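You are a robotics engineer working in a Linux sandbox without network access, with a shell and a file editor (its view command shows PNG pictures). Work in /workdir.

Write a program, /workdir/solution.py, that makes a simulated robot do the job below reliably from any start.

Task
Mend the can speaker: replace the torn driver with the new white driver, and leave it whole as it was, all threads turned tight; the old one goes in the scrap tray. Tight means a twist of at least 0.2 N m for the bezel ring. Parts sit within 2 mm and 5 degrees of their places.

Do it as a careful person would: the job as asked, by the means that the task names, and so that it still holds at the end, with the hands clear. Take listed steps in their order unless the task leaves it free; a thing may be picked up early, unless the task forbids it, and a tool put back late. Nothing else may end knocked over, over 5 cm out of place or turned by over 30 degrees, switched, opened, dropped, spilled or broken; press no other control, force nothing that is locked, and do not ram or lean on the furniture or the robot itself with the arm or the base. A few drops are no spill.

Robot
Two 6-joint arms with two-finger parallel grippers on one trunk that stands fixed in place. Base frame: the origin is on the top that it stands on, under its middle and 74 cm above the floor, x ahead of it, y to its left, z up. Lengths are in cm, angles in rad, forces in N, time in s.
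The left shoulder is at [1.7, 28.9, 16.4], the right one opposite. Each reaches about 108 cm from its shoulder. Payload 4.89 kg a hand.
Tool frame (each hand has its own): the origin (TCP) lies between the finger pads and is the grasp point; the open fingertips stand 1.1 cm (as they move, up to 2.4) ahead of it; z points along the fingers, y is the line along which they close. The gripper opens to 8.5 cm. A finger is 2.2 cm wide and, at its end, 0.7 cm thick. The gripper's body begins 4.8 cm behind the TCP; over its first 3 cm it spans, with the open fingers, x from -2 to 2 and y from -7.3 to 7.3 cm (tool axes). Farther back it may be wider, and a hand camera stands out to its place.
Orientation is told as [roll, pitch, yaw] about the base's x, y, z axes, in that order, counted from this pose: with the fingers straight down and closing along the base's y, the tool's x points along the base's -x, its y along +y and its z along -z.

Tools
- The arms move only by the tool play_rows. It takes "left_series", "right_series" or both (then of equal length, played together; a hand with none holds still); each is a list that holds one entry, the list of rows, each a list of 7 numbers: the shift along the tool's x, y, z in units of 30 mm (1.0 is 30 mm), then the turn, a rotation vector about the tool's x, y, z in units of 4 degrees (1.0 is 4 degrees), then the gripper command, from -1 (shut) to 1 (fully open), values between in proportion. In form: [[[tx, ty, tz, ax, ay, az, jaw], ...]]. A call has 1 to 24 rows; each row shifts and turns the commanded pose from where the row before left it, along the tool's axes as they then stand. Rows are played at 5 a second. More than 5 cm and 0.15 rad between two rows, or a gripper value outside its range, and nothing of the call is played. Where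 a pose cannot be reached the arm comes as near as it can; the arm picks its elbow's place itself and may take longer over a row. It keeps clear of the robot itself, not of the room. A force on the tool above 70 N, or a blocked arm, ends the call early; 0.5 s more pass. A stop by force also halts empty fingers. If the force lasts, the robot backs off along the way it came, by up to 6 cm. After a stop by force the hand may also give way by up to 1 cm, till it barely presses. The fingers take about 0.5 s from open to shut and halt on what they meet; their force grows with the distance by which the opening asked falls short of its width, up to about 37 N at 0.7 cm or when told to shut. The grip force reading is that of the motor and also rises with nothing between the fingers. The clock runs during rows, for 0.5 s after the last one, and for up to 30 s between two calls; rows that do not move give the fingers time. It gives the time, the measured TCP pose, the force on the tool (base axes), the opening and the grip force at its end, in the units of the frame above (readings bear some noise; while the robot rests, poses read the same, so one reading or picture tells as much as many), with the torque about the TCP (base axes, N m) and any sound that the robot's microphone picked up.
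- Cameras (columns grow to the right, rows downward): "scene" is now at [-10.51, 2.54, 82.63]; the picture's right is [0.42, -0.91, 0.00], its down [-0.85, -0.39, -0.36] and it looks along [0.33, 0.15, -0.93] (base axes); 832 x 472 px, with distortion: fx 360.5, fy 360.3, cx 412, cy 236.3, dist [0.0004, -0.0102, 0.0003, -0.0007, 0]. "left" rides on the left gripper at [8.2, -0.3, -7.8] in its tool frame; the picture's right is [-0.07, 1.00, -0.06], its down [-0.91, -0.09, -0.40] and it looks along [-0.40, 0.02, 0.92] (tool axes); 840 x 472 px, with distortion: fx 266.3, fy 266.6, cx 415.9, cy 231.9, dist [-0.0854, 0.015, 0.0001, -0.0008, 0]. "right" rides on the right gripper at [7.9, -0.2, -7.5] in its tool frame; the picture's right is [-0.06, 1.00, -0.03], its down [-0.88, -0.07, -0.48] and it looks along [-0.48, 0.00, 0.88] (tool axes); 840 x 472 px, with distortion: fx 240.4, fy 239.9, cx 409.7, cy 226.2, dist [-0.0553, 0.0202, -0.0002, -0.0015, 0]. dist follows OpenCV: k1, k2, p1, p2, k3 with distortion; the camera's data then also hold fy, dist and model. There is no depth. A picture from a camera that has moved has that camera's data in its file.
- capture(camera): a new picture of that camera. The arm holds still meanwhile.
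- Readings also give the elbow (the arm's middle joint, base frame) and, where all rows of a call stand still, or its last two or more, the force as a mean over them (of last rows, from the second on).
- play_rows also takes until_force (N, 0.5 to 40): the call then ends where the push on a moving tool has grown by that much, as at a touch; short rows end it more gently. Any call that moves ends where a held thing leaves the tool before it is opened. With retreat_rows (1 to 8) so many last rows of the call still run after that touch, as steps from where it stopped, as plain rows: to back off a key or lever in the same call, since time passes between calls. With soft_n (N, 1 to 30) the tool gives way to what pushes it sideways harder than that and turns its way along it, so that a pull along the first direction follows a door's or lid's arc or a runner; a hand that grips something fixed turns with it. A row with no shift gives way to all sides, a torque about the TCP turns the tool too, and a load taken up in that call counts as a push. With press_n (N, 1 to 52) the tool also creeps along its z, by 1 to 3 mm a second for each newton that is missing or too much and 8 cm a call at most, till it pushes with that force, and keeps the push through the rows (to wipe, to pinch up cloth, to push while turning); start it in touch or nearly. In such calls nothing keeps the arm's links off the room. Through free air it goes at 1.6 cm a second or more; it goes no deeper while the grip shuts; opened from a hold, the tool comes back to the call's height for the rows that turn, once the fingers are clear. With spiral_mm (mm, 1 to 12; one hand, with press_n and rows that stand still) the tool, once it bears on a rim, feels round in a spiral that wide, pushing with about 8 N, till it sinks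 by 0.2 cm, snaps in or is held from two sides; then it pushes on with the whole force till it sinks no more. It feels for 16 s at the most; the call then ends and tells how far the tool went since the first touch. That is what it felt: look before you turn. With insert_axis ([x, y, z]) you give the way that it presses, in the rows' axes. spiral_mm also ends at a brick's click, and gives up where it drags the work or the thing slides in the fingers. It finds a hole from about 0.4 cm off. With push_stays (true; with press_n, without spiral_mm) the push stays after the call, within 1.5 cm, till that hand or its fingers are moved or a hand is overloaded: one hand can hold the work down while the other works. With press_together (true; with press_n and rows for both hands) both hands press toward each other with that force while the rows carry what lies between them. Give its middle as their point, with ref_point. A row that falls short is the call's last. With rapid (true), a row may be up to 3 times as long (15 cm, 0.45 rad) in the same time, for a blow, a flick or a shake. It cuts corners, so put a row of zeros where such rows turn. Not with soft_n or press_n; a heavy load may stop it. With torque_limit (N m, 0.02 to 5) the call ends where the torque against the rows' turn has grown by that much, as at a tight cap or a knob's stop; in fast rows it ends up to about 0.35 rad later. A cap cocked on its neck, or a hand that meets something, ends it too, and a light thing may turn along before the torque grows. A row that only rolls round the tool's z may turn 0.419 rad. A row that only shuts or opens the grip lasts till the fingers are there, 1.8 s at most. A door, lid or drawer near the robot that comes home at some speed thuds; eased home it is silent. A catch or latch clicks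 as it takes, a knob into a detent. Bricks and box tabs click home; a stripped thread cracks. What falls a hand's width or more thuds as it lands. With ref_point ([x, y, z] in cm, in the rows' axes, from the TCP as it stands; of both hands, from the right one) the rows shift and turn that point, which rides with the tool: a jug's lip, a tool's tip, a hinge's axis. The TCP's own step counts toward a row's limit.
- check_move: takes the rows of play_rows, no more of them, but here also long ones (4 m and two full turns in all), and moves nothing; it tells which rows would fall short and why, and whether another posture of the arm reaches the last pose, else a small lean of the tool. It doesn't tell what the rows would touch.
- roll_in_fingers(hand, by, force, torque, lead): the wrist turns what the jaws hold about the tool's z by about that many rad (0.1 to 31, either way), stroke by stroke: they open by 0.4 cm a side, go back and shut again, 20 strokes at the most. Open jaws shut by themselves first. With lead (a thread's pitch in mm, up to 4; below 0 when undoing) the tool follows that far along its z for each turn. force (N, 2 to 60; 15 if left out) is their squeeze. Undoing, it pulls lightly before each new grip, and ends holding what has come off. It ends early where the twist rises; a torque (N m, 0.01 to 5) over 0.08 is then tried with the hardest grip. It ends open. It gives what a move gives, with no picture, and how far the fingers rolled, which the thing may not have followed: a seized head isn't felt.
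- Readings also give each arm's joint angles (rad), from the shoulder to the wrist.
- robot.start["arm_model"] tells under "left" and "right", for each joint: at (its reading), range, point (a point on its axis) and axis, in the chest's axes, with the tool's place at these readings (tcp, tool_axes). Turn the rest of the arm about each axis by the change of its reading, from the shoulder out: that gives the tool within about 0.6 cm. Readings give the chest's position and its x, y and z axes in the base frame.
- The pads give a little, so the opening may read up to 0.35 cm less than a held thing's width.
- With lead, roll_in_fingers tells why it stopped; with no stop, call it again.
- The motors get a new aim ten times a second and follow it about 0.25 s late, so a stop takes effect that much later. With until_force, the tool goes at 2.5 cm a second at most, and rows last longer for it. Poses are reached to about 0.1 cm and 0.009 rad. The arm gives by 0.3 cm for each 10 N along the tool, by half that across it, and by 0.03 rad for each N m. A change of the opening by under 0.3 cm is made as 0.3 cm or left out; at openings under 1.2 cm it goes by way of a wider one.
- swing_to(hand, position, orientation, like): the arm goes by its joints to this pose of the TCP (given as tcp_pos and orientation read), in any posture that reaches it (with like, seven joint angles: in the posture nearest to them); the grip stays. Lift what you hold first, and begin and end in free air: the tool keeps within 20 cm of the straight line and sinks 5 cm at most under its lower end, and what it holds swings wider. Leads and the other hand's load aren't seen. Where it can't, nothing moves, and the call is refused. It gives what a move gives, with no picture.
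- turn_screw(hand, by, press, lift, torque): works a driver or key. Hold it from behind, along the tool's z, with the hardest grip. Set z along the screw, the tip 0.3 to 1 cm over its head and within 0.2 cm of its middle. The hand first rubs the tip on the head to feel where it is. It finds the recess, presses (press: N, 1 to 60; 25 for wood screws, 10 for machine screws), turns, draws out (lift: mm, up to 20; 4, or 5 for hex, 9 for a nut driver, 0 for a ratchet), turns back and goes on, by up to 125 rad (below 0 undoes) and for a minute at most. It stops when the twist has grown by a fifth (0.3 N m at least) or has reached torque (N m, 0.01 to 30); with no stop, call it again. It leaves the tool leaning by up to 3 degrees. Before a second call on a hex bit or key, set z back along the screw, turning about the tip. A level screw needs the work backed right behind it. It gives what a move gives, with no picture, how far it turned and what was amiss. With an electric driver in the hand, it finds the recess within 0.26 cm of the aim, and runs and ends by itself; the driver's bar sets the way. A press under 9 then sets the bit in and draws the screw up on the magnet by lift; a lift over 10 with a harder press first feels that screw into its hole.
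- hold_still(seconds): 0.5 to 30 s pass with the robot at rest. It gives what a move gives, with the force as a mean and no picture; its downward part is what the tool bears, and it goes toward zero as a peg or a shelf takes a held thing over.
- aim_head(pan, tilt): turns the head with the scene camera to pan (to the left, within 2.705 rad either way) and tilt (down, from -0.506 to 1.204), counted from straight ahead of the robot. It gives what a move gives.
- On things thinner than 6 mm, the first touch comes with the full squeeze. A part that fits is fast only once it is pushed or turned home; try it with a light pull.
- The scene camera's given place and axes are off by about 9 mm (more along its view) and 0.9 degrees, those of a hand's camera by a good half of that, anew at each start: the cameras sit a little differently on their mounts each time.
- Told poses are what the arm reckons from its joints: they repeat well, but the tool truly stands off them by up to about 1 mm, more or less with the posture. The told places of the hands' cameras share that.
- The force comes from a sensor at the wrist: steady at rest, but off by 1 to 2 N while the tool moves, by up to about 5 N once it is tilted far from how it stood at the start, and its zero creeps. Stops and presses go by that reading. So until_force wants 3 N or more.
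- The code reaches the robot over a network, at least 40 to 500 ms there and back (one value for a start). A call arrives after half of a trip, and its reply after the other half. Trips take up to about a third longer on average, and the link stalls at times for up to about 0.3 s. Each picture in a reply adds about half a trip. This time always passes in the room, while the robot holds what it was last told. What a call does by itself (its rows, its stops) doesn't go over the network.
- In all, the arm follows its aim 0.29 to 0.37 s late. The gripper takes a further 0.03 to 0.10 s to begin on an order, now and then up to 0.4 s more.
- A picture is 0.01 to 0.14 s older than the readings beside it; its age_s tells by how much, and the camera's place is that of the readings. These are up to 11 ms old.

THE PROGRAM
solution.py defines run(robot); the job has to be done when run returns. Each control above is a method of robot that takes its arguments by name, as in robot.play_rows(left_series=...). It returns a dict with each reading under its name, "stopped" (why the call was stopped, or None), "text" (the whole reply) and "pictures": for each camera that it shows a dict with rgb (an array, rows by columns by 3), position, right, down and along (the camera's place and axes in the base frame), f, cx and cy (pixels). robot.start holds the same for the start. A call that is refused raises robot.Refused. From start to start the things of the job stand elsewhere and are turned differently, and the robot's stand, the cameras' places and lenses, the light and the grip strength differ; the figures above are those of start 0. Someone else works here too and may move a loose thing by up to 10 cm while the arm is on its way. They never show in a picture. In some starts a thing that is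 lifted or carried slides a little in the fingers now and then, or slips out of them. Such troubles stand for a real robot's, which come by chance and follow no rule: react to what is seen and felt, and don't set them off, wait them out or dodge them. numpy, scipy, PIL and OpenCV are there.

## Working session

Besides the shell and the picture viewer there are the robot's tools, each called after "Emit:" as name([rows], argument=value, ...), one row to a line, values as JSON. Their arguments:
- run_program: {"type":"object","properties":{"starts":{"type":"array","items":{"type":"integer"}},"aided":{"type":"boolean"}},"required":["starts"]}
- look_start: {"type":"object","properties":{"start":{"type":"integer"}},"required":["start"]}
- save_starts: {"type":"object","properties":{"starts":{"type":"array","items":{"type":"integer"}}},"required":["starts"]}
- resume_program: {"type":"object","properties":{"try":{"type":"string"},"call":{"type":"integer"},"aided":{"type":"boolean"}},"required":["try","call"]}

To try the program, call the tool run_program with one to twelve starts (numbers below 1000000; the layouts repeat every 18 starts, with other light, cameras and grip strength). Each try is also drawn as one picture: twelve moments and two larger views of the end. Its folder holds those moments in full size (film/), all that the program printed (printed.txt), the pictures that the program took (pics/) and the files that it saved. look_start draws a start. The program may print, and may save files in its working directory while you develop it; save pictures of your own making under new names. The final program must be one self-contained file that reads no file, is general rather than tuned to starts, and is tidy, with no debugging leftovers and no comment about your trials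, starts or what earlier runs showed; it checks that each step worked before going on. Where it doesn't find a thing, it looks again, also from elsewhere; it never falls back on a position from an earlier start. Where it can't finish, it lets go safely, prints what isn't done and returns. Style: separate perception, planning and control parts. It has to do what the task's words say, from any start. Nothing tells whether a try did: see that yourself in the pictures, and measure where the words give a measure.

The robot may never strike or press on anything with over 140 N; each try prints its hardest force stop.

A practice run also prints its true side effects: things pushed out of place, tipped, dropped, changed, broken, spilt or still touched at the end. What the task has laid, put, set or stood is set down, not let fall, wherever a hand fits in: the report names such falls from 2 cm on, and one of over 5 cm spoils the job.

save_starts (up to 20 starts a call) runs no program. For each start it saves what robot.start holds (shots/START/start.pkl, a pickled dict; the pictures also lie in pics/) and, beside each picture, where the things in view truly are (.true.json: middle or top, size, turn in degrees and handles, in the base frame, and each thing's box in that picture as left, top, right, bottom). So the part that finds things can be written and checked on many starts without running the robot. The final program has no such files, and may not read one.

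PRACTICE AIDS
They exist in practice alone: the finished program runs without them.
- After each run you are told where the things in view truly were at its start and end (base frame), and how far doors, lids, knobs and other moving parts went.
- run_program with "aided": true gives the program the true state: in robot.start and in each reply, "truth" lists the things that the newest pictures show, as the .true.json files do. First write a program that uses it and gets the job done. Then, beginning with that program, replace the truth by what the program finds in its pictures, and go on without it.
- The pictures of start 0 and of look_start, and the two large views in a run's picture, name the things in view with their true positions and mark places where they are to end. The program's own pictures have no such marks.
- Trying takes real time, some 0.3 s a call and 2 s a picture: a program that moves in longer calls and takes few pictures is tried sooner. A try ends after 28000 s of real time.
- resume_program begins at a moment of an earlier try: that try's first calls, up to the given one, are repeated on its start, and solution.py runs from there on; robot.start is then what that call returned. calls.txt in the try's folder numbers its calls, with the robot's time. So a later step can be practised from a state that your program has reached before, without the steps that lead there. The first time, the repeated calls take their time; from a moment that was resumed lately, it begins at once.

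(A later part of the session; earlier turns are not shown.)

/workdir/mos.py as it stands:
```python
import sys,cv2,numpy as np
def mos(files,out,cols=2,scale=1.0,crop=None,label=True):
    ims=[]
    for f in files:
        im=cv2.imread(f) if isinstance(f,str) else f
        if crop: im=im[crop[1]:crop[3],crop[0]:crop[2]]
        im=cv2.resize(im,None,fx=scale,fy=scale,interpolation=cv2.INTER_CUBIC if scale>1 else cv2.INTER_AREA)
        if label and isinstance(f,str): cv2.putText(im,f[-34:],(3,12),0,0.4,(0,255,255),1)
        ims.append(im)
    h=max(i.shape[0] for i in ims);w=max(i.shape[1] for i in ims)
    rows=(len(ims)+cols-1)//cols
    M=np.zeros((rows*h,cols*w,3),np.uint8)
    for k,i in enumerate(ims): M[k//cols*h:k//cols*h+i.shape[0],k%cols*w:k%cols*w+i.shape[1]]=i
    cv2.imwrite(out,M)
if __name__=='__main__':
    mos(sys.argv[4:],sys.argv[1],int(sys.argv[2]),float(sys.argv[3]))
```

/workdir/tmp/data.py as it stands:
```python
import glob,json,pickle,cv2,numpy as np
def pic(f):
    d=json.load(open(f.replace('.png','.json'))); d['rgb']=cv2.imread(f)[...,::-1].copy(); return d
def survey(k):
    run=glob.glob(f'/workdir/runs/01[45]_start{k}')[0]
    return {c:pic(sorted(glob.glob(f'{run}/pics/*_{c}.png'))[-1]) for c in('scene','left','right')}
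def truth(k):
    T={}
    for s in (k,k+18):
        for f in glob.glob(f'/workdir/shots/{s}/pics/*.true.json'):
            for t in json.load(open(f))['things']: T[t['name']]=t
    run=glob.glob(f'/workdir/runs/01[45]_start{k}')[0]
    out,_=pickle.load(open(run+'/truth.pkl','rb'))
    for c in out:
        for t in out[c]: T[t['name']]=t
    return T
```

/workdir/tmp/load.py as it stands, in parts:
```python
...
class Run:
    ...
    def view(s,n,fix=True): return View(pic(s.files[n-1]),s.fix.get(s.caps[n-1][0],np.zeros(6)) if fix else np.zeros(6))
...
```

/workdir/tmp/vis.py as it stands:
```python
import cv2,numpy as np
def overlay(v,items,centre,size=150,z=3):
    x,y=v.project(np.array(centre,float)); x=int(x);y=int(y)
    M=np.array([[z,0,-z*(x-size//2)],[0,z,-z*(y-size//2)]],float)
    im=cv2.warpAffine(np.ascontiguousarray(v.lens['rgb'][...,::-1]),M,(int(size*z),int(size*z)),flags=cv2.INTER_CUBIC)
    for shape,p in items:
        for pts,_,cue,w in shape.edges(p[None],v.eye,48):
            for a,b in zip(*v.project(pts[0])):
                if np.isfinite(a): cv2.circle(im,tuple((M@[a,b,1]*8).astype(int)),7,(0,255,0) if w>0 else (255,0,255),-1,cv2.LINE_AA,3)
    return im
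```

View /workdir/runs/043_start160/film.png

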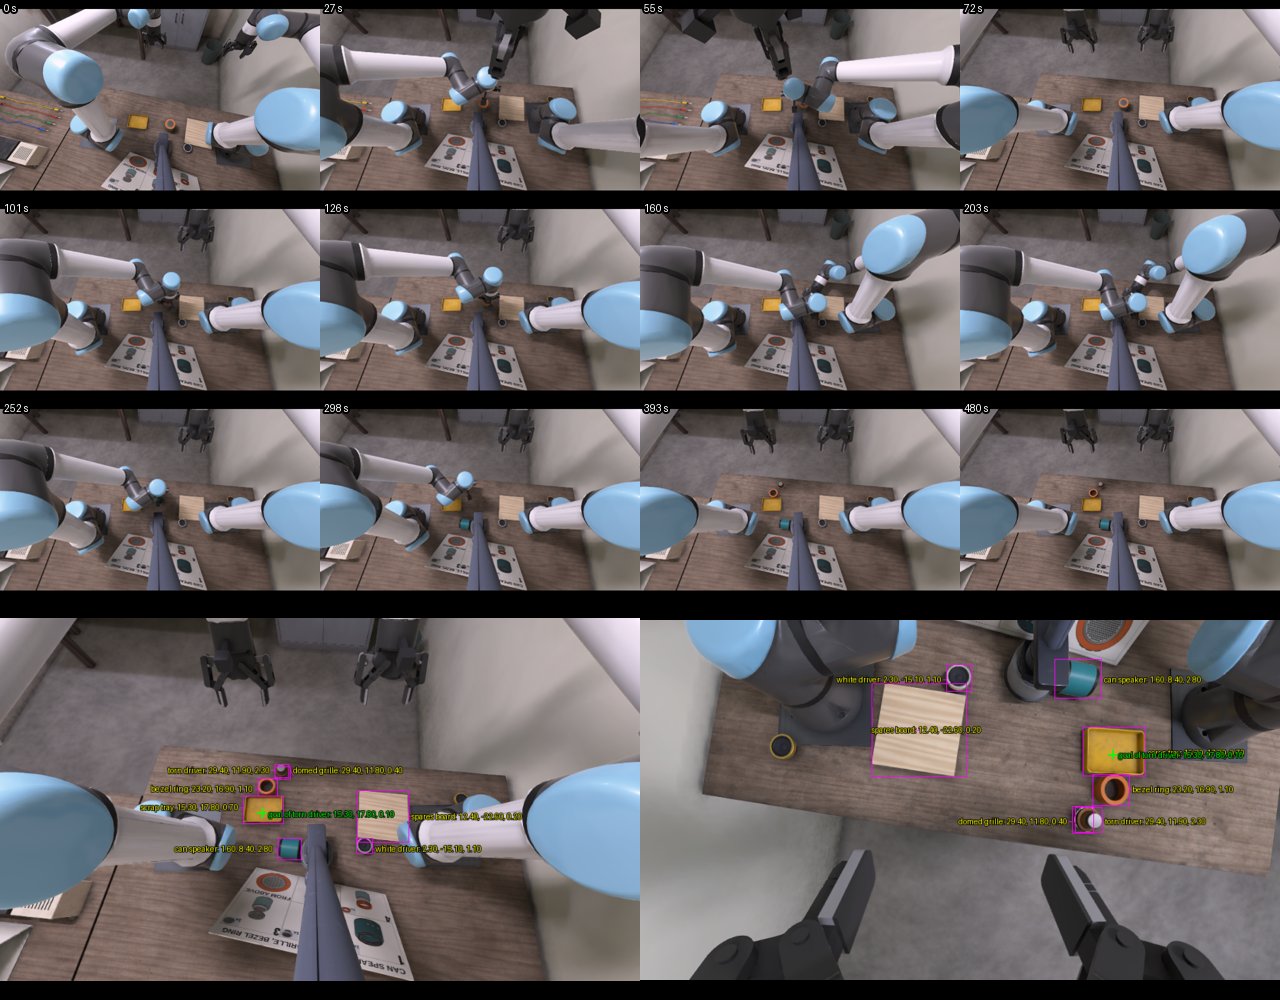

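```bash
cd /workdir && cat > tmp/t10.py <<'EOF'
exec(open('tmp/load.py').read())
r=Run('043_start160'); print(r.caps[29][2], r.caps[29][3])
ims=[overlay(r.view(30),[],[15,-6,5],160,4),overlay(r.view(29),[],[15,-6,4],320,2)]
mos(ims,'tmp/a.png',2)
EOF
python3 tmp/t10.py; grep "lower(\|touch(\|truth" runs/043_start160/log.txt | sed 's/  */ /g' | tail -22 | cut -c1-120; for f in runs/04[0-3]*/log.txt runs/037_start142/log.txt; do echo $f $(grep "pull()" $f | sed 's/.*-> //'); done
```

```text
['can speaker', 'white driver', 'domed grille', 'bezel ring', 'scrap', 'spares board', 'scrap tray', 'leaflet', 'full-range driver'] {'stopped': None, 't': 247.2, 'left_tcp_pos': [14.79, -6.1, 11.63], 'left_orientation': [-0.003, -0.345, 0.176], 'left_force': [0.0, -1.5, -1.1], 'left_moment': [0.21, -0.03, 0.07], 'left_gripper_width': 6.03, 'left_grip_force': 28.3, 'left_joint angles': [1.283, 0.162, 0.0, 2.079, 2.286, 1.913, 1.45], 'left_elbow': [7.3, 35.21, 58.3], 'right_tcp_pos': [29.94, -16.13, 36.01], 'right_orientation': [0.003, 0.496, 0.002], 'right_force': [-0.2, 0.0, -1.1], 'right_moment': [0.02, 0.04, -0.03], 'right_gripper_width': 7.45, 'right_grip_force': 0.1, 'right_joint angles': [0.319, -0.147, 0.0, 1.63, 1.011, 1.419, 0.281], 'right_elbow': [-0.09, -43.3, 58.4], "right joints allow a turn about the tool's z of": [2.618, -3.316], 'chest position': [-0.01, -0.01, 16.38], 'chest axes': [[1.0, 0.0, 0.0], [0.0, 1.0, 0.0], [0.0, 0.0, 1.0]], 'head pan, tilt': [-0.002, 1.199]}
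 112.5 #64 truth can speaker [15.1, -6.1, 2.9] yaw 48.0 tilt 0
 112.5 #64 truth domed grille [15.1, -6.1, 7.3] yaw 48.0 tilt 0
 112.5 #64 truth bezel ring [15.1, -6.1, 6.6] yaw 48.0 tilt 0
 125.6 #73 touch(left 3.20) -> 10.32 F[0.1 1.1 5.2] M[0.05 0.11 0.01]
 247.2 #128 truth bezel ring [14.9, -6.1, 9.4] yaw 43.0 tilt 2
 254.0 #132 touch(left 4.96) -> 5.54 F[ 0.6 -0.8 1. ] M[0.17 0.06 0.05]
 254.0 #132 lower([22.8 0.06 2.18 0. -0.35]) -> 3.36 
 261.5 #136 touch(left 4.85) -> 4.33 F[-0.5 -0.4 4.5] M[ 0.28 -0.04 0.07]
 261.5 #136 lower([ 24.8 -10. 2.18 0.26 -0.35]) -> 2.15 
 272.3 #141 touch(left 4.76) -> 4.29 F[1.2 1.8 8. ] M[-0.08 0.15 -0.02]
 272.3 #141 lower([15.07 6.19 2.18 -1.66 -0.35]) -> 2.11 
 287.2 #149 touch(left 4.75) -> 4.25 F[0.5 0. 4.3] M[0.04 0.1 0.02]
 287.2 #149 lower([ 26.84 -19.87 2.18 -0.44 -0.35]) -> 2.07 
 299.4 #156 touch(left 4.70) -> 4.64 F[-0.9 -2.6 2.4] M[ 0.31 -0.09 0.09]
 299.4 #156 lower([26.8 8. 2.18 0.26 -0.35]) -> 2.46 
 314.2 #164 touch(left 4.82) -> 5.11 F[1.2 2. 6.9] M[-0.09 0.19 -0.01]
 314.2 #164 lower([ 17.12 -19.83 3.08 -1.92 -0.35]) -> 2.03 
 329.5 #172 touch(left 5.00) -> 4.15 F[-2. 0. 5.8] M[ 0.3 -0.02 0.09]
 329.5 #172 lower([26.8 18. 2.18 0.26 -0.35]) -> 1.97 
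 339.2 #179 truth can speaker [1.6, 8.4, 2.8] yaw 172.0 tilt 90
 339.2 #179 truth domed grille [29.4, 11.8, 0.4] yaw -176.0 tilt 180
 339.2 #179 truth bezel ring [23.2, 16.9, 1.1] yaw 52.0 tilt 0
runs/040_start150/log.txt -4.40 2.20 2.20 2.50 2.00
runs/040_start158/log.txt 8.50 -4.10 -0.30 -0.40 -0.50 -0.50
runs/041_start146/log.txt 1.80 12.50 -1.40 9.80 -2.50 10.30 -2.60 -0.70 -0.70 -0.40 -0.80
runs/041_start147/log.txt -0.50 -0.50 -0.80 -0.30 -0.30
runs/041_start149/log.txt -0.10 0.50 0.10 0.20 0.90
runs/041_start151/log.txt 0.90 1.20 0.90 0.80 0.80
runs/041_start154/log.txt 1.90 1.30 1.30 1.50 1.10
runs/041_start156/log.txt 4.50 12.90 -2.80 8.80 -2.50 0.70 0.90 0.90 0.70
runs/042_start146/log.txt 1.60 12.20 -3.50 7.70 -0.20 -0.40 -0.20 -0.40 -0.20
runs/042_start147/log.txt 0.00 -0.10 0.20 -0.10 -0.20
runs/042_start149/log.txt 0.10 1.10 1.90 0.50 0.50
runs/042_start151/log.txt 0.80 0.50 0.70 0.80 1.00
runs/042_start154/log.txt 1.00 1.30 1.40 1.50 1.10
runs/043_start160/log.txt 0.30 2.80 2.90 3.10 3.20
runs/043_start161/log.txt 8.20 -0.30 -0.10 0.80 0.10 -0.60
runs/043_start162/log.txt 4.70 14.90 -9.90 3.80 16.30 -12.60 -0.30 -1.10 -1.30 -1.30
runs/043_start163/log.txt 0.00 0.90 1.30 0.40 -0.30
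runs/043_start164/log.txt 7.20 2.60 14.80 -2.10 0.70 1.20 0.60 0.90
runs/043_start165/log.txt 1.20 0.80 0.90 0.70 0.70
runs/043_start166/log.txt 0.80 1.10 0.80 1.30 1.20
runs/043_start167/log.txt 1.00 0.30 0.40 0.60 -0.20
runs/043_start168/log.txt 2.00 1.60 1.80 1.30 2.00
runs/043_start169/log.txt 1.60 1.40 1.50 1.30 1.40
runs/043_start170/log.txt 7.10 -0.70 0.50 0.70 0.90 0.40
runs/043_start171/log.txt 6.20 -0.60 10.30 -4.30 0.30 0.10 -0.10 0.10
runs/037_start142/log.txt -4.70 0.00 0.40 0.20 0.30
```

View /workdir/tmp/a.png

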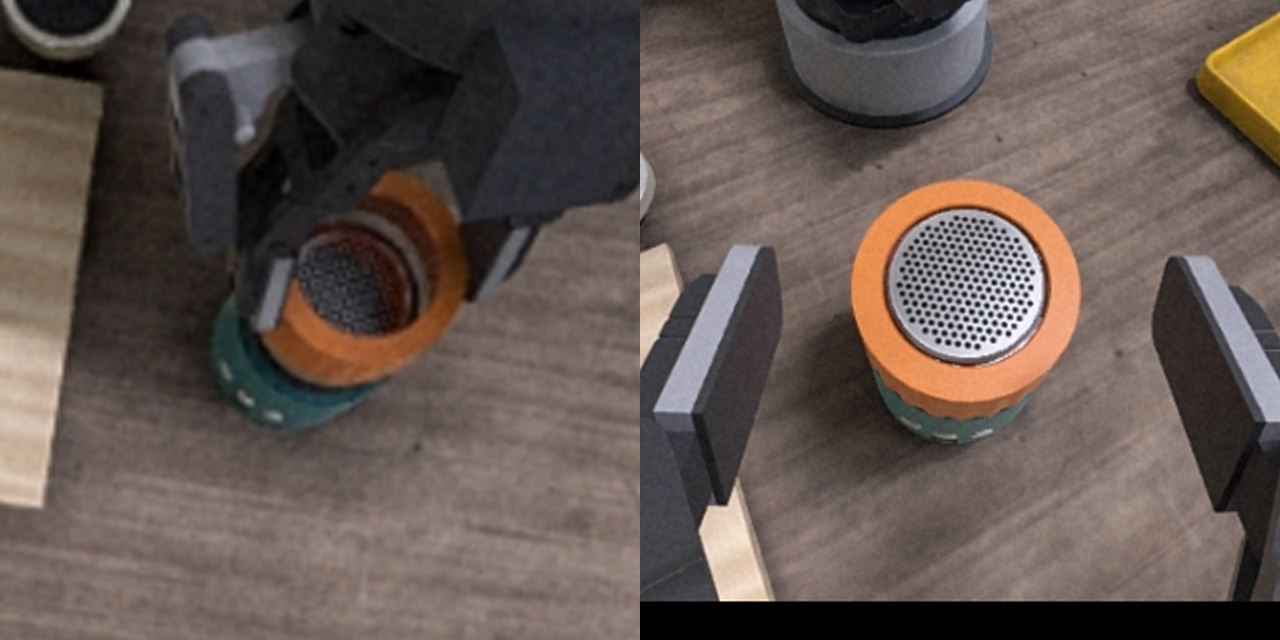

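```bash
cd /workdir && wc -l src/*.py && cat src/0_head.py src/1_robot.py src/2_things.py
```

```text
   41 src/0_head.py
  173 src/1_robot.py
  247 src/2_things.py
  314 src/3_see.py
  168 src/4_plan.py
  219 src/4b_grasp.py
  108 src/5_control.py
  353 src/6_skills.py
  194 src/7_job.py
   24 src/dev_fault.py
  100 src/dev_log.py
   10 src/dev_probe.py
   21 src/dev_survey.py
   14 src/dev_truth.py
 1986 total
"""Mend the can speaker: swap its torn driver for the white one.

Lengths are in cm, angles in rad, forces in N and torques in N m.  A hand's pose is the array
[x, y, z, yaw, tilt] of its TCP: the fingers always close along a level line, and a positive tilt
leans the hand toward the yaw direction with its camera on the upper side.
"""
from contextlib import suppress
from dataclasses import dataclass, field, replace
from functools import partial

import cv2
import numpy as np
from scipy.optimize import least_squares
from scipy.spatial.transform import Rotation

SIDES = ("left", "right")
OTHER = {"left": "right", "right": "left"}
UP = np.array([0.0, 0.0, 1.0])
DEG = np.pi / 180


class Failure(Exception):
    """A step did not work."""


class Missed(Failure):
    """A thing is not as it was thought to be."""

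    def __init__(self, thing, complaint):
        super().__init__(f"the {thing.name} {complaint}")
        self.thing = thing


class Blocked(Failure):
    """A hand could not get to this pose."""

    def __init__(self, side, pose, reason):
        super().__init__(f"the {side} hand was held up ({reason})")
        self.side, self.pose = side, pose


# ======================================================================================
# Model of the robot
# ======================================================================================

FULL_OPENING = 8.5
FINGERS_DOWN = np.diag([-1.0, 1.0, -1.0])
MIRROR = {"left": np.array([1.0, 1.0, 1.0]), "right": np.array([1.0, -1.0, 1.0])}
SHOULDER = np.array([6.0, 42.0, 16.4])
UPPER_ARM, FOREARM, WRIST_OFFSET, WRIST_LINK, HAND_LENGTH = 42.5, 39.2, 13.4, 10.0, 24.2
JOINT_RANGE = np.array([[-2.8, 2.8], [-1.5, 1.8], [0.3, 2.8], [-1.0, 4.6], [0.3, 2.8], [-2.95, 2.95]])
LINK_RADII = (9.4, 7.0, 7.5, 6.5, 5.3, 5.0, 5.0, 4.6)
LINK_BALLS = (3, 3, 9, 4, 10, 4, 4, 4)
LINK_MARGINS = (0.0, 2.1, 2.1, 2.1, 4.0, 0.0, 0.0, 0.0)
LINK_OF_BALL = np.repeat(np.arange(len(LINK_BALLS)), LINK_BALLS)


def dot(a, b):
    return np.sum(a * b, axis=-1)


def distance(a, b):
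    """How far apart two places are on the table."""
    return np.linalg.norm(a[..., :2] - b[..., :2], axis=-1)


def heading(angle):
    """Level unit vectors that point along the given angles."""
    return np.stack([np.cos(angle), np.sin(angle), np.zeros_like(angle, dtype=float)], axis=-1)


def tool_axes(poses):
    """The tool's x, y and z axes as columns, for one pose or many."""
    return Rotation.from_euler("ZY", np.asarray(poses)[..., 3:5]).as_matrix() @ FINGERS_DOWN


def shifted(poses, shift):
    return poses + np.asarray(shift) @ np.eye(3, 5)


def mirrored(side, left_pose):
    sign = MIRROR[side][1]
    return np.multiply(left_pose, [1, sign, 1, sign, 1])


def fingertip_reach(opening):
    """How far the fingertips stand ahead of the TCP; they swing on an arc as the jaws move."""
    swing = 0.6556 - (FULL_OPENING - opening) / 11.43
    return 1.1 + 5.45 * (np.sqrt(1 - swing ** 2) - 0.755)


def joint_angles(side, poses):
    """Elbow-up inverse kinematics; NaN where a pose is out of reach."""
    axes = tool_axes(poses)
    x, z = axes[:, :, 0] * MIRROR[side], axes[:, :, 2] * MIRROR[side]
    wrist = poses[:, :3] * MIRROR[side] - HAND_LENGTH * z - SHOULDER
    with np.errstate(invalid="ignore"):
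        pan = np.arctan2(wrist[:, 1], wrist[:, 0])
        pan += np.arcsin(WRIST_OFFSET / np.hypot(wrist[:, 0], wrist[:, 1]))
        ahead = heading(pan)
        pitch = np.arctan2(-dot(z, ahead), -z[:, 2])
        link = np.cos(pitch)[:, None] * ahead - np.sin(pitch)[:, None] * UP
        end = wrist - WRIST_LINK * link
        out, high = dot(end, ahead), end[:, 2]
        elbow = np.arccos((out ** 2 + high ** 2 - UPPER_ARM ** 2 - FOREARM ** 2) / (2 * UPPER_ARM * FOREARM))
        lift = np.arctan2(out, high) - np.arctan2(FOREARM * np.sin(elbow), UPPER_ARM + FOREARM * np.cos(elbow))
        bend = np.arccos(-dot(z, np.cross(UP, ahead)))
        roll = np.arctan2(dot(x, np.cross(z, link)), -dot(x, link))
    return np.c_[-pan, lift, elbow, lift + elbow - pitch, bend, roll]


def unwound(side, poses):
    """The same poses with the yaw counted as the wrist winds, so that they can be blended."""
    joints = np.nan_to_num(joint_angles(side, poses))
    wound = (joints[:, 5] - joints[:, 0]) * MIRROR[side][1]
    result = poses.copy()
    result[:, 3] += 2 * np.pi * np.round((wound - poses[:, 3]) / (2 * np.pi))
    return result


def hand_balls(opening):
    """Balls [x, y, z, radius] in the tool frame that cover the gripper and its camera."""
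    tip, half = fingertip_reach(opening), opening / 2
    one_side = [[x, half + 0.7, tip - back, 0.7] for back in (0.7, 1.65, 2.6, 3.6) for x in (-0.5, 0.5)]
    one_side += [[0, half + 0.7, tip - 5, 1.5], [0, half + 2.1, tip - 5.4, 1.5],
                 [0, half / 2 + 3.7, tip / 2 - 7, 1.5], [0, half / 7 + 5, tip - 9.9, 1.5],
                 [0, half / 3 + 1.3, -6.4, 2.1], [0, 2.6, -8.8, 2.3],
                 [-4.3, 0.8, -9, 1.45], [-4.3, 0.8, -11, 1.45]]
    middle = [[0, 0, -6.6, 2.1], [0, 0, -10.6, 3.8], [0, 0, -13, 3.9], [8.5, -0.2, -9, 1.9], [5.8, 0, -10.3, 1.2]]
    return np.vstack([one_side, np.array(one_side) * [1, -1, 1, 1], middle])


def arm_balls(side, poses, carried):
    """Centres (pose, ball, xyz) and radii of balls that cover an arm and the balls it carries."""
    joints = joint_angles(side, poses)
    axes = tool_axes(poses)
    ahead = heading(-joints[:, 0])
    inward = np.cross(ahead, UP)

    def pitched(angle):
        return np.sin(angle)[:, None] * ahead + np.cos(angle)[:, None] * UP

    upper = pitched(joints[:, 1])
    fore = pitched(joints[:, 1] + joints[:, 2])
    link = pitched(joints[:, 1] + joints[:, 2] - joints[:, 3] + np.pi / 2)
    along = axes[:, :, 2] * MIRROR[side]
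    shoulder = np.broadcast_to(SHOULDER, ahead.shape)
    elbow = shoulder + 0.7 * inward + UPPER_ARM * upper
    wrist1 = elbow + FOREARM * fore
    wrist2 = wrist1 + 12.7 * inward
    wrist3 = wrist2 + WRIST_LINK * link
    links = [(shoulder - 12 * UP, shoulder + UP),
             (shoulder + 5 * inward, shoulder + 15 * inward),
             (shoulder + 15 * inward - 2.5 * upper, shoulder + 15 * inward + UPPER_ARM * upper),
             (elbow + inward, elbow + 12 * inward),
             (elbow + 3 * fore, wrist1 - 2 * fore),
             (wrist1 - 2 * inward, wrist2 - 3 * inward),
             (wrist2 - 2 * link, wrist3 - 2 * link),
             (wrist3 - 2 * along, wrist3 + 8 * along)]
    centres = [np.linspace(a, b, count, axis=1) * MIRROR[side] for (a, b), count in zip(links, LINK_BALLS)]
    centres.append(poses[:, None, :3] + carried[:, :3] @ axes.transpose(0, 2, 1))
    return np.concatenate(centres, axis=1), np.r_[np.repeat(LINK_RADII, LINK_BALLS), carried[:, 3]]


@dataclass
class Hand:
    """A hand's pose and opening, with balls in its tool frame that cover what it holds."""
    pose: np.ndarray
    opening: float = FULL_OPENING
    load: np.ndarray = field(default_factory=lambda: np.zeros((0, 4)))

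    def balls(self):
        return np.vstack([hand_balls(self.opening), self.load])

    def margins(self):
        """For each of the arm's balls, the distance that the robot itself keeps from it."""
        return np.r_[np.repeat(LINK_MARGINS, LINK_BALLS), np.zeros(len(self.balls()))]


def outside(excess):
    """Signed distance from a solid, given the excess over its half size along each axis."""
    return np.linalg.norm(np.maximum(excess, 0), axis=-1) + np.minimum(excess.max(axis=-1), 0)


@dataclass
class Box:
    centre: np.ndarray
    half: np.ndarray
    axes: np.ndarray = field(default_factory=lambda: np.eye(3))

    def distance(self, points):
        return outside(np.abs((points - self.centre) @ self.axes) - self.half)


@dataclass
class Cylinder:
    foot: np.ndarray
    radius: float
    height: float
    axis: np.ndarray = field(default_factory=UP.copy)

    def distance(self, points):
        along = (points - self.foot) @ self.axis
        across = np.linalg.norm(points - self.foot - along[..., None] * self.axis, axis=-1)
        return outside(np.stack([across - self.radius, np.abs(along - self.height / 2) - self.height / 2], -1))


MAST = (Cylinder(np.array([0, 0, -1.0]), 6.5, 2.0),
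        Cylinder(np.zeros(3), 5.7, 8.0),
        Box(np.array([-2.0, 0, 9.2]), np.array([10.2, 2.8, 1.5])),
        Cylinder(np.array([0, 0, 10.0]), 2.5, 75.0, np.array([-0.21, 0, 0.978])),
        Cylinder(np.array([-13.0, 0, 76.0]), 8.0, 14.0))


# ======================================================================================
# Models of the things.  A thing's place is the array [x, y, z, yaw, scale] of its foot.
# ======================================================================================

TILTS = tuple(np.array([0, 12, -12, 24, -24, 35, -35, 50]) * DEG)


@dataclass(frozen=True)
class Rim:
    """A circular edge with more of a colour cue inside than outside (less, if weight < 0).

    It shows at the height `near` where the wall faces the camera and at `far` elsewhere;
    NaN stands for a side on which it does not show.
    """
    radius: float
    near: float
    far: float
    cue: str
    weight: float = 1.0


@dataclass(frozen=True, eq=False)
class Round:
    """An upright round part, at scale 1."""
    name: str
    radius: float
    height: float
    rims: tuple
    seat: float = 0.0          # height of its foot in the whole speaker
    grip_height: float = 0.0   # where the pads press on it
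    tip_height: float = 0.0    # how far down the fingertips may reach
    grip_radius: float = 0.0   # its radius where the pads press, if that is not its widest
    tilts: tuple = TILTS       # those that the hand may have as it sets the part down
    turn: float = 0.0          # by how much more the hand is tilted as it takes the part up
    headroom: float = 3.4      # how far the hand has to rise from its grip to be clear
    colourless: bool = False   # whether its rim is white or grey
    bore: float = 3.85         # opening at which both fingertips land on its top
    proud: float = 0.0         # how far above its seat it rests when it is only laid on
    slide: float = 1.2         # how far it can slide in the fingers and still be held
    lean: float = 0.0

    def edges(self, places, eye, count):
        outward = heading(np.linspace(0, 2 * np.pi, count, endpoint=False))
        foot, scale = places[:, None, :3], places[:, None, 4:]
        facing = ((eye - places[:, :3]) @ outward.T)[..., None] / scale
        for rim in self.rims:
            height = np.where(facing > rim.radius, rim.near, rim.far)
            yield foot + scale * (rim.radius * outward + height * UP), outward, rim.cue, rim.weight

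    def solid(self, place):
        return Cylinder(place[:3], self.radius * place[4], self.height * place[4])


class Lying(Round):
    """A driver on its side.  Its place is under the middle of its flange, and it faces toward its yaw."""

    def edges(self, places, eye, count):
        foot, yaw, scale = places[:, None, :3], places[:, None, 3], places[:, None, 4:]
        axis, across = np.sin(self.lean) * heading(yaw) + np.cos(self.lean) * UP, heading(yaw + np.pi / 2)
        angles = np.linspace(0, 2 * np.pi, count, endpoint=False)[:, None]
        outward = np.cos(angles) * across + np.sin(angles) * np.cross(axis, across)
        face = foot + scale * (self.grip_height * UP + 0.28 * axis)
        face[dot(eye - face, axis) < 0.2 * np.linalg.norm(eye - face, axis=-1)] = np.nan
        for rim in self.rims:
            yield face + scale * rim.radius * outward, outward, rim.cue, rim.weight

    def solid(self, place):
        return super().solid(shifted(place, -0.5 * heading(place[3])))


@dataclass(frozen=True, eq=False)
class Panel:
    """A rectangular face whose middle is at the given height; it may lean up toward its yaw."""
    name: str
    length: float
    width: float
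    height: float
    cue: str
    lean: float = 0.0
    spots: tuple = ()          # round prints on it: (along, across, radius, cue)
    wall: float = 0.0          # how far its sides reach down from the face

    @property
    def radius(self):
        return np.hypot(self.length, self.width) / 2

    def axes(self, yaw):
        along = np.cos(self.lean) * heading(yaw) + np.sin(self.lean) * UP
        return along, heading(yaw + np.pi / 2)

    def edges(self, places, eye, count):
        along, across = self.axes(places[:, None, 3])
        foot, scale = places[:, None, :3], places[:, None, 4:]
        spread = np.linspace(-0.42, 0.42, count // 4)[:, None]
        for outward, depth, side in ((along, self.length, across * self.width), (across, self.width, along * self.length)):
            for sign in (-1, 1):
                points = foot + scale * (self.height * UP + sign * outward * depth / 2 + spread * side)
                points[..., 2] -= self.wall * (dot(eye - points, sign * outward) > 0)
                yield points, sign * outward, self.cue, 1.0
        angles = np.linspace(0, 2 * np.pi, count // 4, endpoint=False)[:, None]
        outward = np.cos(angles) * along + np.sin(angles) * across
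        for up, aside, radius, cue in self.spots:
            yield foot + scale * (self.height * UP + up * along + aside * across + radius * outward), outward, cue, 1.0

    def solid(self, place):
        along, across = self.axes(place[3])
        normal = np.cross(along, across)
        half = np.array([self.length, self.width, 2 * self.height]) * place[4] / 2
        return Box(place[:3] + half[2] * (UP - normal), half, np.c_[along, across, normal])


def driver(name, cue):
    return Round(name, 2.18, 2.6, seat=3.9, grip_height=2.3, tip_height=1.95, rims=(Rim(1.82, 2.58, 2.58, cue, -1.0),))


def on_its_side(part):
    return Lying(part.name, part.radius, 4.2, part.rims, grip_height=2.1, headroom=4.4, lean=63 * DEG)


def on_its_face(part):
    return replace(part, grip_radius=1.28, tip_height=1.7, rims=(
        Rim(2.18, 0.1, 0.8, "any"), Rim(1.2, 2.58, 2.58, "any"), Rim(1.25, 1.7, np.nan, part.rims[0].cue, -2.0)))


WHITE_DRIVER = replace(driver("white driver", "white"), colourless=True)
TORN_DRIVER = driver("torn driver", "red")
BRASS_DRIVER = driver("brass driver", "light")
TOPPLED = {TORN_DRIVER: (on_its_side(TORN_DRIVER), on_its_face(TORN_DRIVER)),
           WHITE_DRIVER: (replace(on_its_side(WHITE_DRIVER), turn=63 * DEG),
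                          replace(on_its_face(WHITE_DRIVER), turn=-90 * DEG, tilts=(55 * DEG, 61 * DEG, 67 * DEG)))}
GRILLE = Round("grille", 2.39, 1.3, seat=6.2, grip_height=0.5, tip_height=0.15, tilts=TILTS[:3], colourless=True, bore=0.0,
               rims=(Rim(2.38, 0.93, 0.93, "any"), Rim(1.8, 1.28, 1.28, "any", 0.4), Rim(1.57, 1.3, 1.3, "light", -0.3)))
HOLE_COUNT, HOLE_PITCH, HOLE_HEIGHT = 199, 0.222, 1.37
RING = Round("bezel ring", 2.79, 2.4, seat=5.1, grip_height=1.6, tip_height=0.3, tilts=TILTS[:-1], proud=0.36, slide=2.0,
             rims=(Rim(2.74, 0.0, 2.4, "orange"), Rim(1.93, 2.4, np.nan, "orange", -1.0)))
CAN = Round("can", 2.75, 5.7, grip_height=4.0, tip_height=1.0, headroom=6.2, slide=2.0, rims=(
    Rim(2.75, 0.0, np.nan, "teal"),))
CAN_FOOT = replace(CAN, grip_height=2.2, tip_height=0.6, headroom=8.2)
CAN_NECK = Rim(2.42, 5.05, np.nan, "teal", -1.0)
CAN_BORE = Rim(1.78, 5.65, 5.05, "teal")
RING_LIP = Rim(1.93, np.nan, 7.5, "orange", -1.0)
TRAY = Panel("scrap tray", 12.0, 9.8, 1.9, "yellow", wall=1.9)
TRAY_FLOOR = 0.4
BOARD = Panel("spares board", 17.0, 17.0, 0.9, "light")
LEAFLET = Panel("leaflet", 28.6, 40.5, 12.8, "white", lean=60 * DEG, spots=(
    (-8.2, -13.4, 4.9, "orange"), (-6.7, 12.8, 2.0, "orange"), (-10.0, -0.5, 2.9, "teal"),
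    (3.2, 13.2, 3.8, "teal"), (1.8, -0.2, 2.3, "teal"), (1.6, -13.2, 2.2, "teal")))


def can_with(parts):
    """The can with the given parts stacked on it, as one shape."""
    rims = (*CAN.rims, RING_LIP if RING in parts else CAN_NECK)
    if not parts:
        return replace(CAN, rims=(*rims, CAN_BORE))
    top = parts[-1]
    raised = (replace(rim, near=rim.near + top.seat, far=rim.far + top.seat) for rim in top.rims)
    return replace(CAN, height=top.seat + top.height, rims=(*rims, *raised))


SPEAKER = can_with([TORN_DRIVER, GRILLE, RING])
MENDED = [WHITE_DRIVER, GRILLE, RING]
PARTS = (RING, TORN_DRIVER, WHITE_DRIVER, GRILLE)
LOOSE_THINGS = (TRAY, BOARD, CAN, *PARTS, BRASS_DRIVER)
TIGHT = 0.2
THREAD_TURN, THREAD_LEAD = 640 * DEG, 0.2 / (2 * np.pi)


@dataclass
class World:
    """What is known about the things.

    `stack` lists the parts on the can; one that also has a place of its own is not properly seated.
    `toppled` gives the shapes of parts that are not upright, `last_seen` the last places of things that went missing.
    `clutter` are solids at places where something may stand, until the next look over the table.
    `snags` are the occasions on which a hand was held up by something that the model lacks.
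    """
    table: float = 0.0
    scale: float = 1.03
    front_edge: np.ndarray = None
    places: dict = field(default_factory=dict)
    stack: list = field(default_factory=lambda: [TORN_DRIVER, GRILLE, RING])
    toppled: dict = field(default_factory=dict)
    last_seen: dict = field(default_factory=dict)
    clutter: list = field(default_factory=list)
    snags: list = field(default_factory=list)

    def shape(self, thing):
        return can_with(self.stack) if thing is CAN else self.toppled.get(thing, thing)

    def seat(self, part):
        return shifted(self.places[CAN], part.seat * self.scale * UP)

    def place(self, thing):
        return self.places[thing] if thing in self.places else self.seat(thing)

    def remove(self, part):
        self.places.pop(part, None)
        self.toppled.pop(part, None)
        self.stack = [other for other in self.stack if other is not part]

    def lose_track_of(self, thing):
        if thing in self.places:
            self.last_seen[thing] = self.places[thing]
            self.clutter.append(self.shape(thing).solid(self.places[thing]))
            self.remove(thing)

    def note(self, thing, shape, place):
        """Takes in where and in what shape a thing was found; pictures do not tell how the can is turned."""
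        if thing is CAN:
            place[3] = self.last_seen.get(CAN, place)[3]
        self.places[thing] = place
        if shape is not thing:
            self.toppled[thing] = shape
        if place[2] > self.table + CAN.height / 2:
            self.stack.append(thing)

    def resize(self, table, scale):
        """Takes over better figures for the table's height and the size of the speaker's parts."""
        for thing, place in self.places.items():
            place[2] += table - self.table
            place[4] = scale if isinstance(thing, Round) else place[4]
        self.table, self.scale = table, scale

    def solids(self, without=()):
        return self.clutter + [self.shape(thing).solid(place) for thing, place in self.places.items()
                               if thing not in (*without, *self.stack)]

    def support(self, place, among=(CAN, TRAY, BOARD)):
        """The thing that a foot at this place stands on, or None for the table."""
        for thing in among:
            if thing in self.places:
                point = np.r_[place[:2], self.places[thing][2] + 0.3]
                if thing.solid(self.places[thing]).distance(point) < 0.8:
                    return thing
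        return None

    def standing(self, spot):
        """The place of a part that stands at this spot, on the table or on what lies there."""
        rise = {None: 0.0, TRAY: TRAY_FLOOR, BOARD: BOARD.height}[self.support(spot, (TRAY, BOARD))]
        return np.array([spot[0], spot[1], self.table + rise, 0.0, self.scale])

    def moved(self, thing, place):
        """The world with the thing upright at the given place."""
        toppled = {part: shape for part, shape in self.toppled.items() if part is not thing}
        return replace(self, places={**self.places, thing: place}, toppled=toppled)
```

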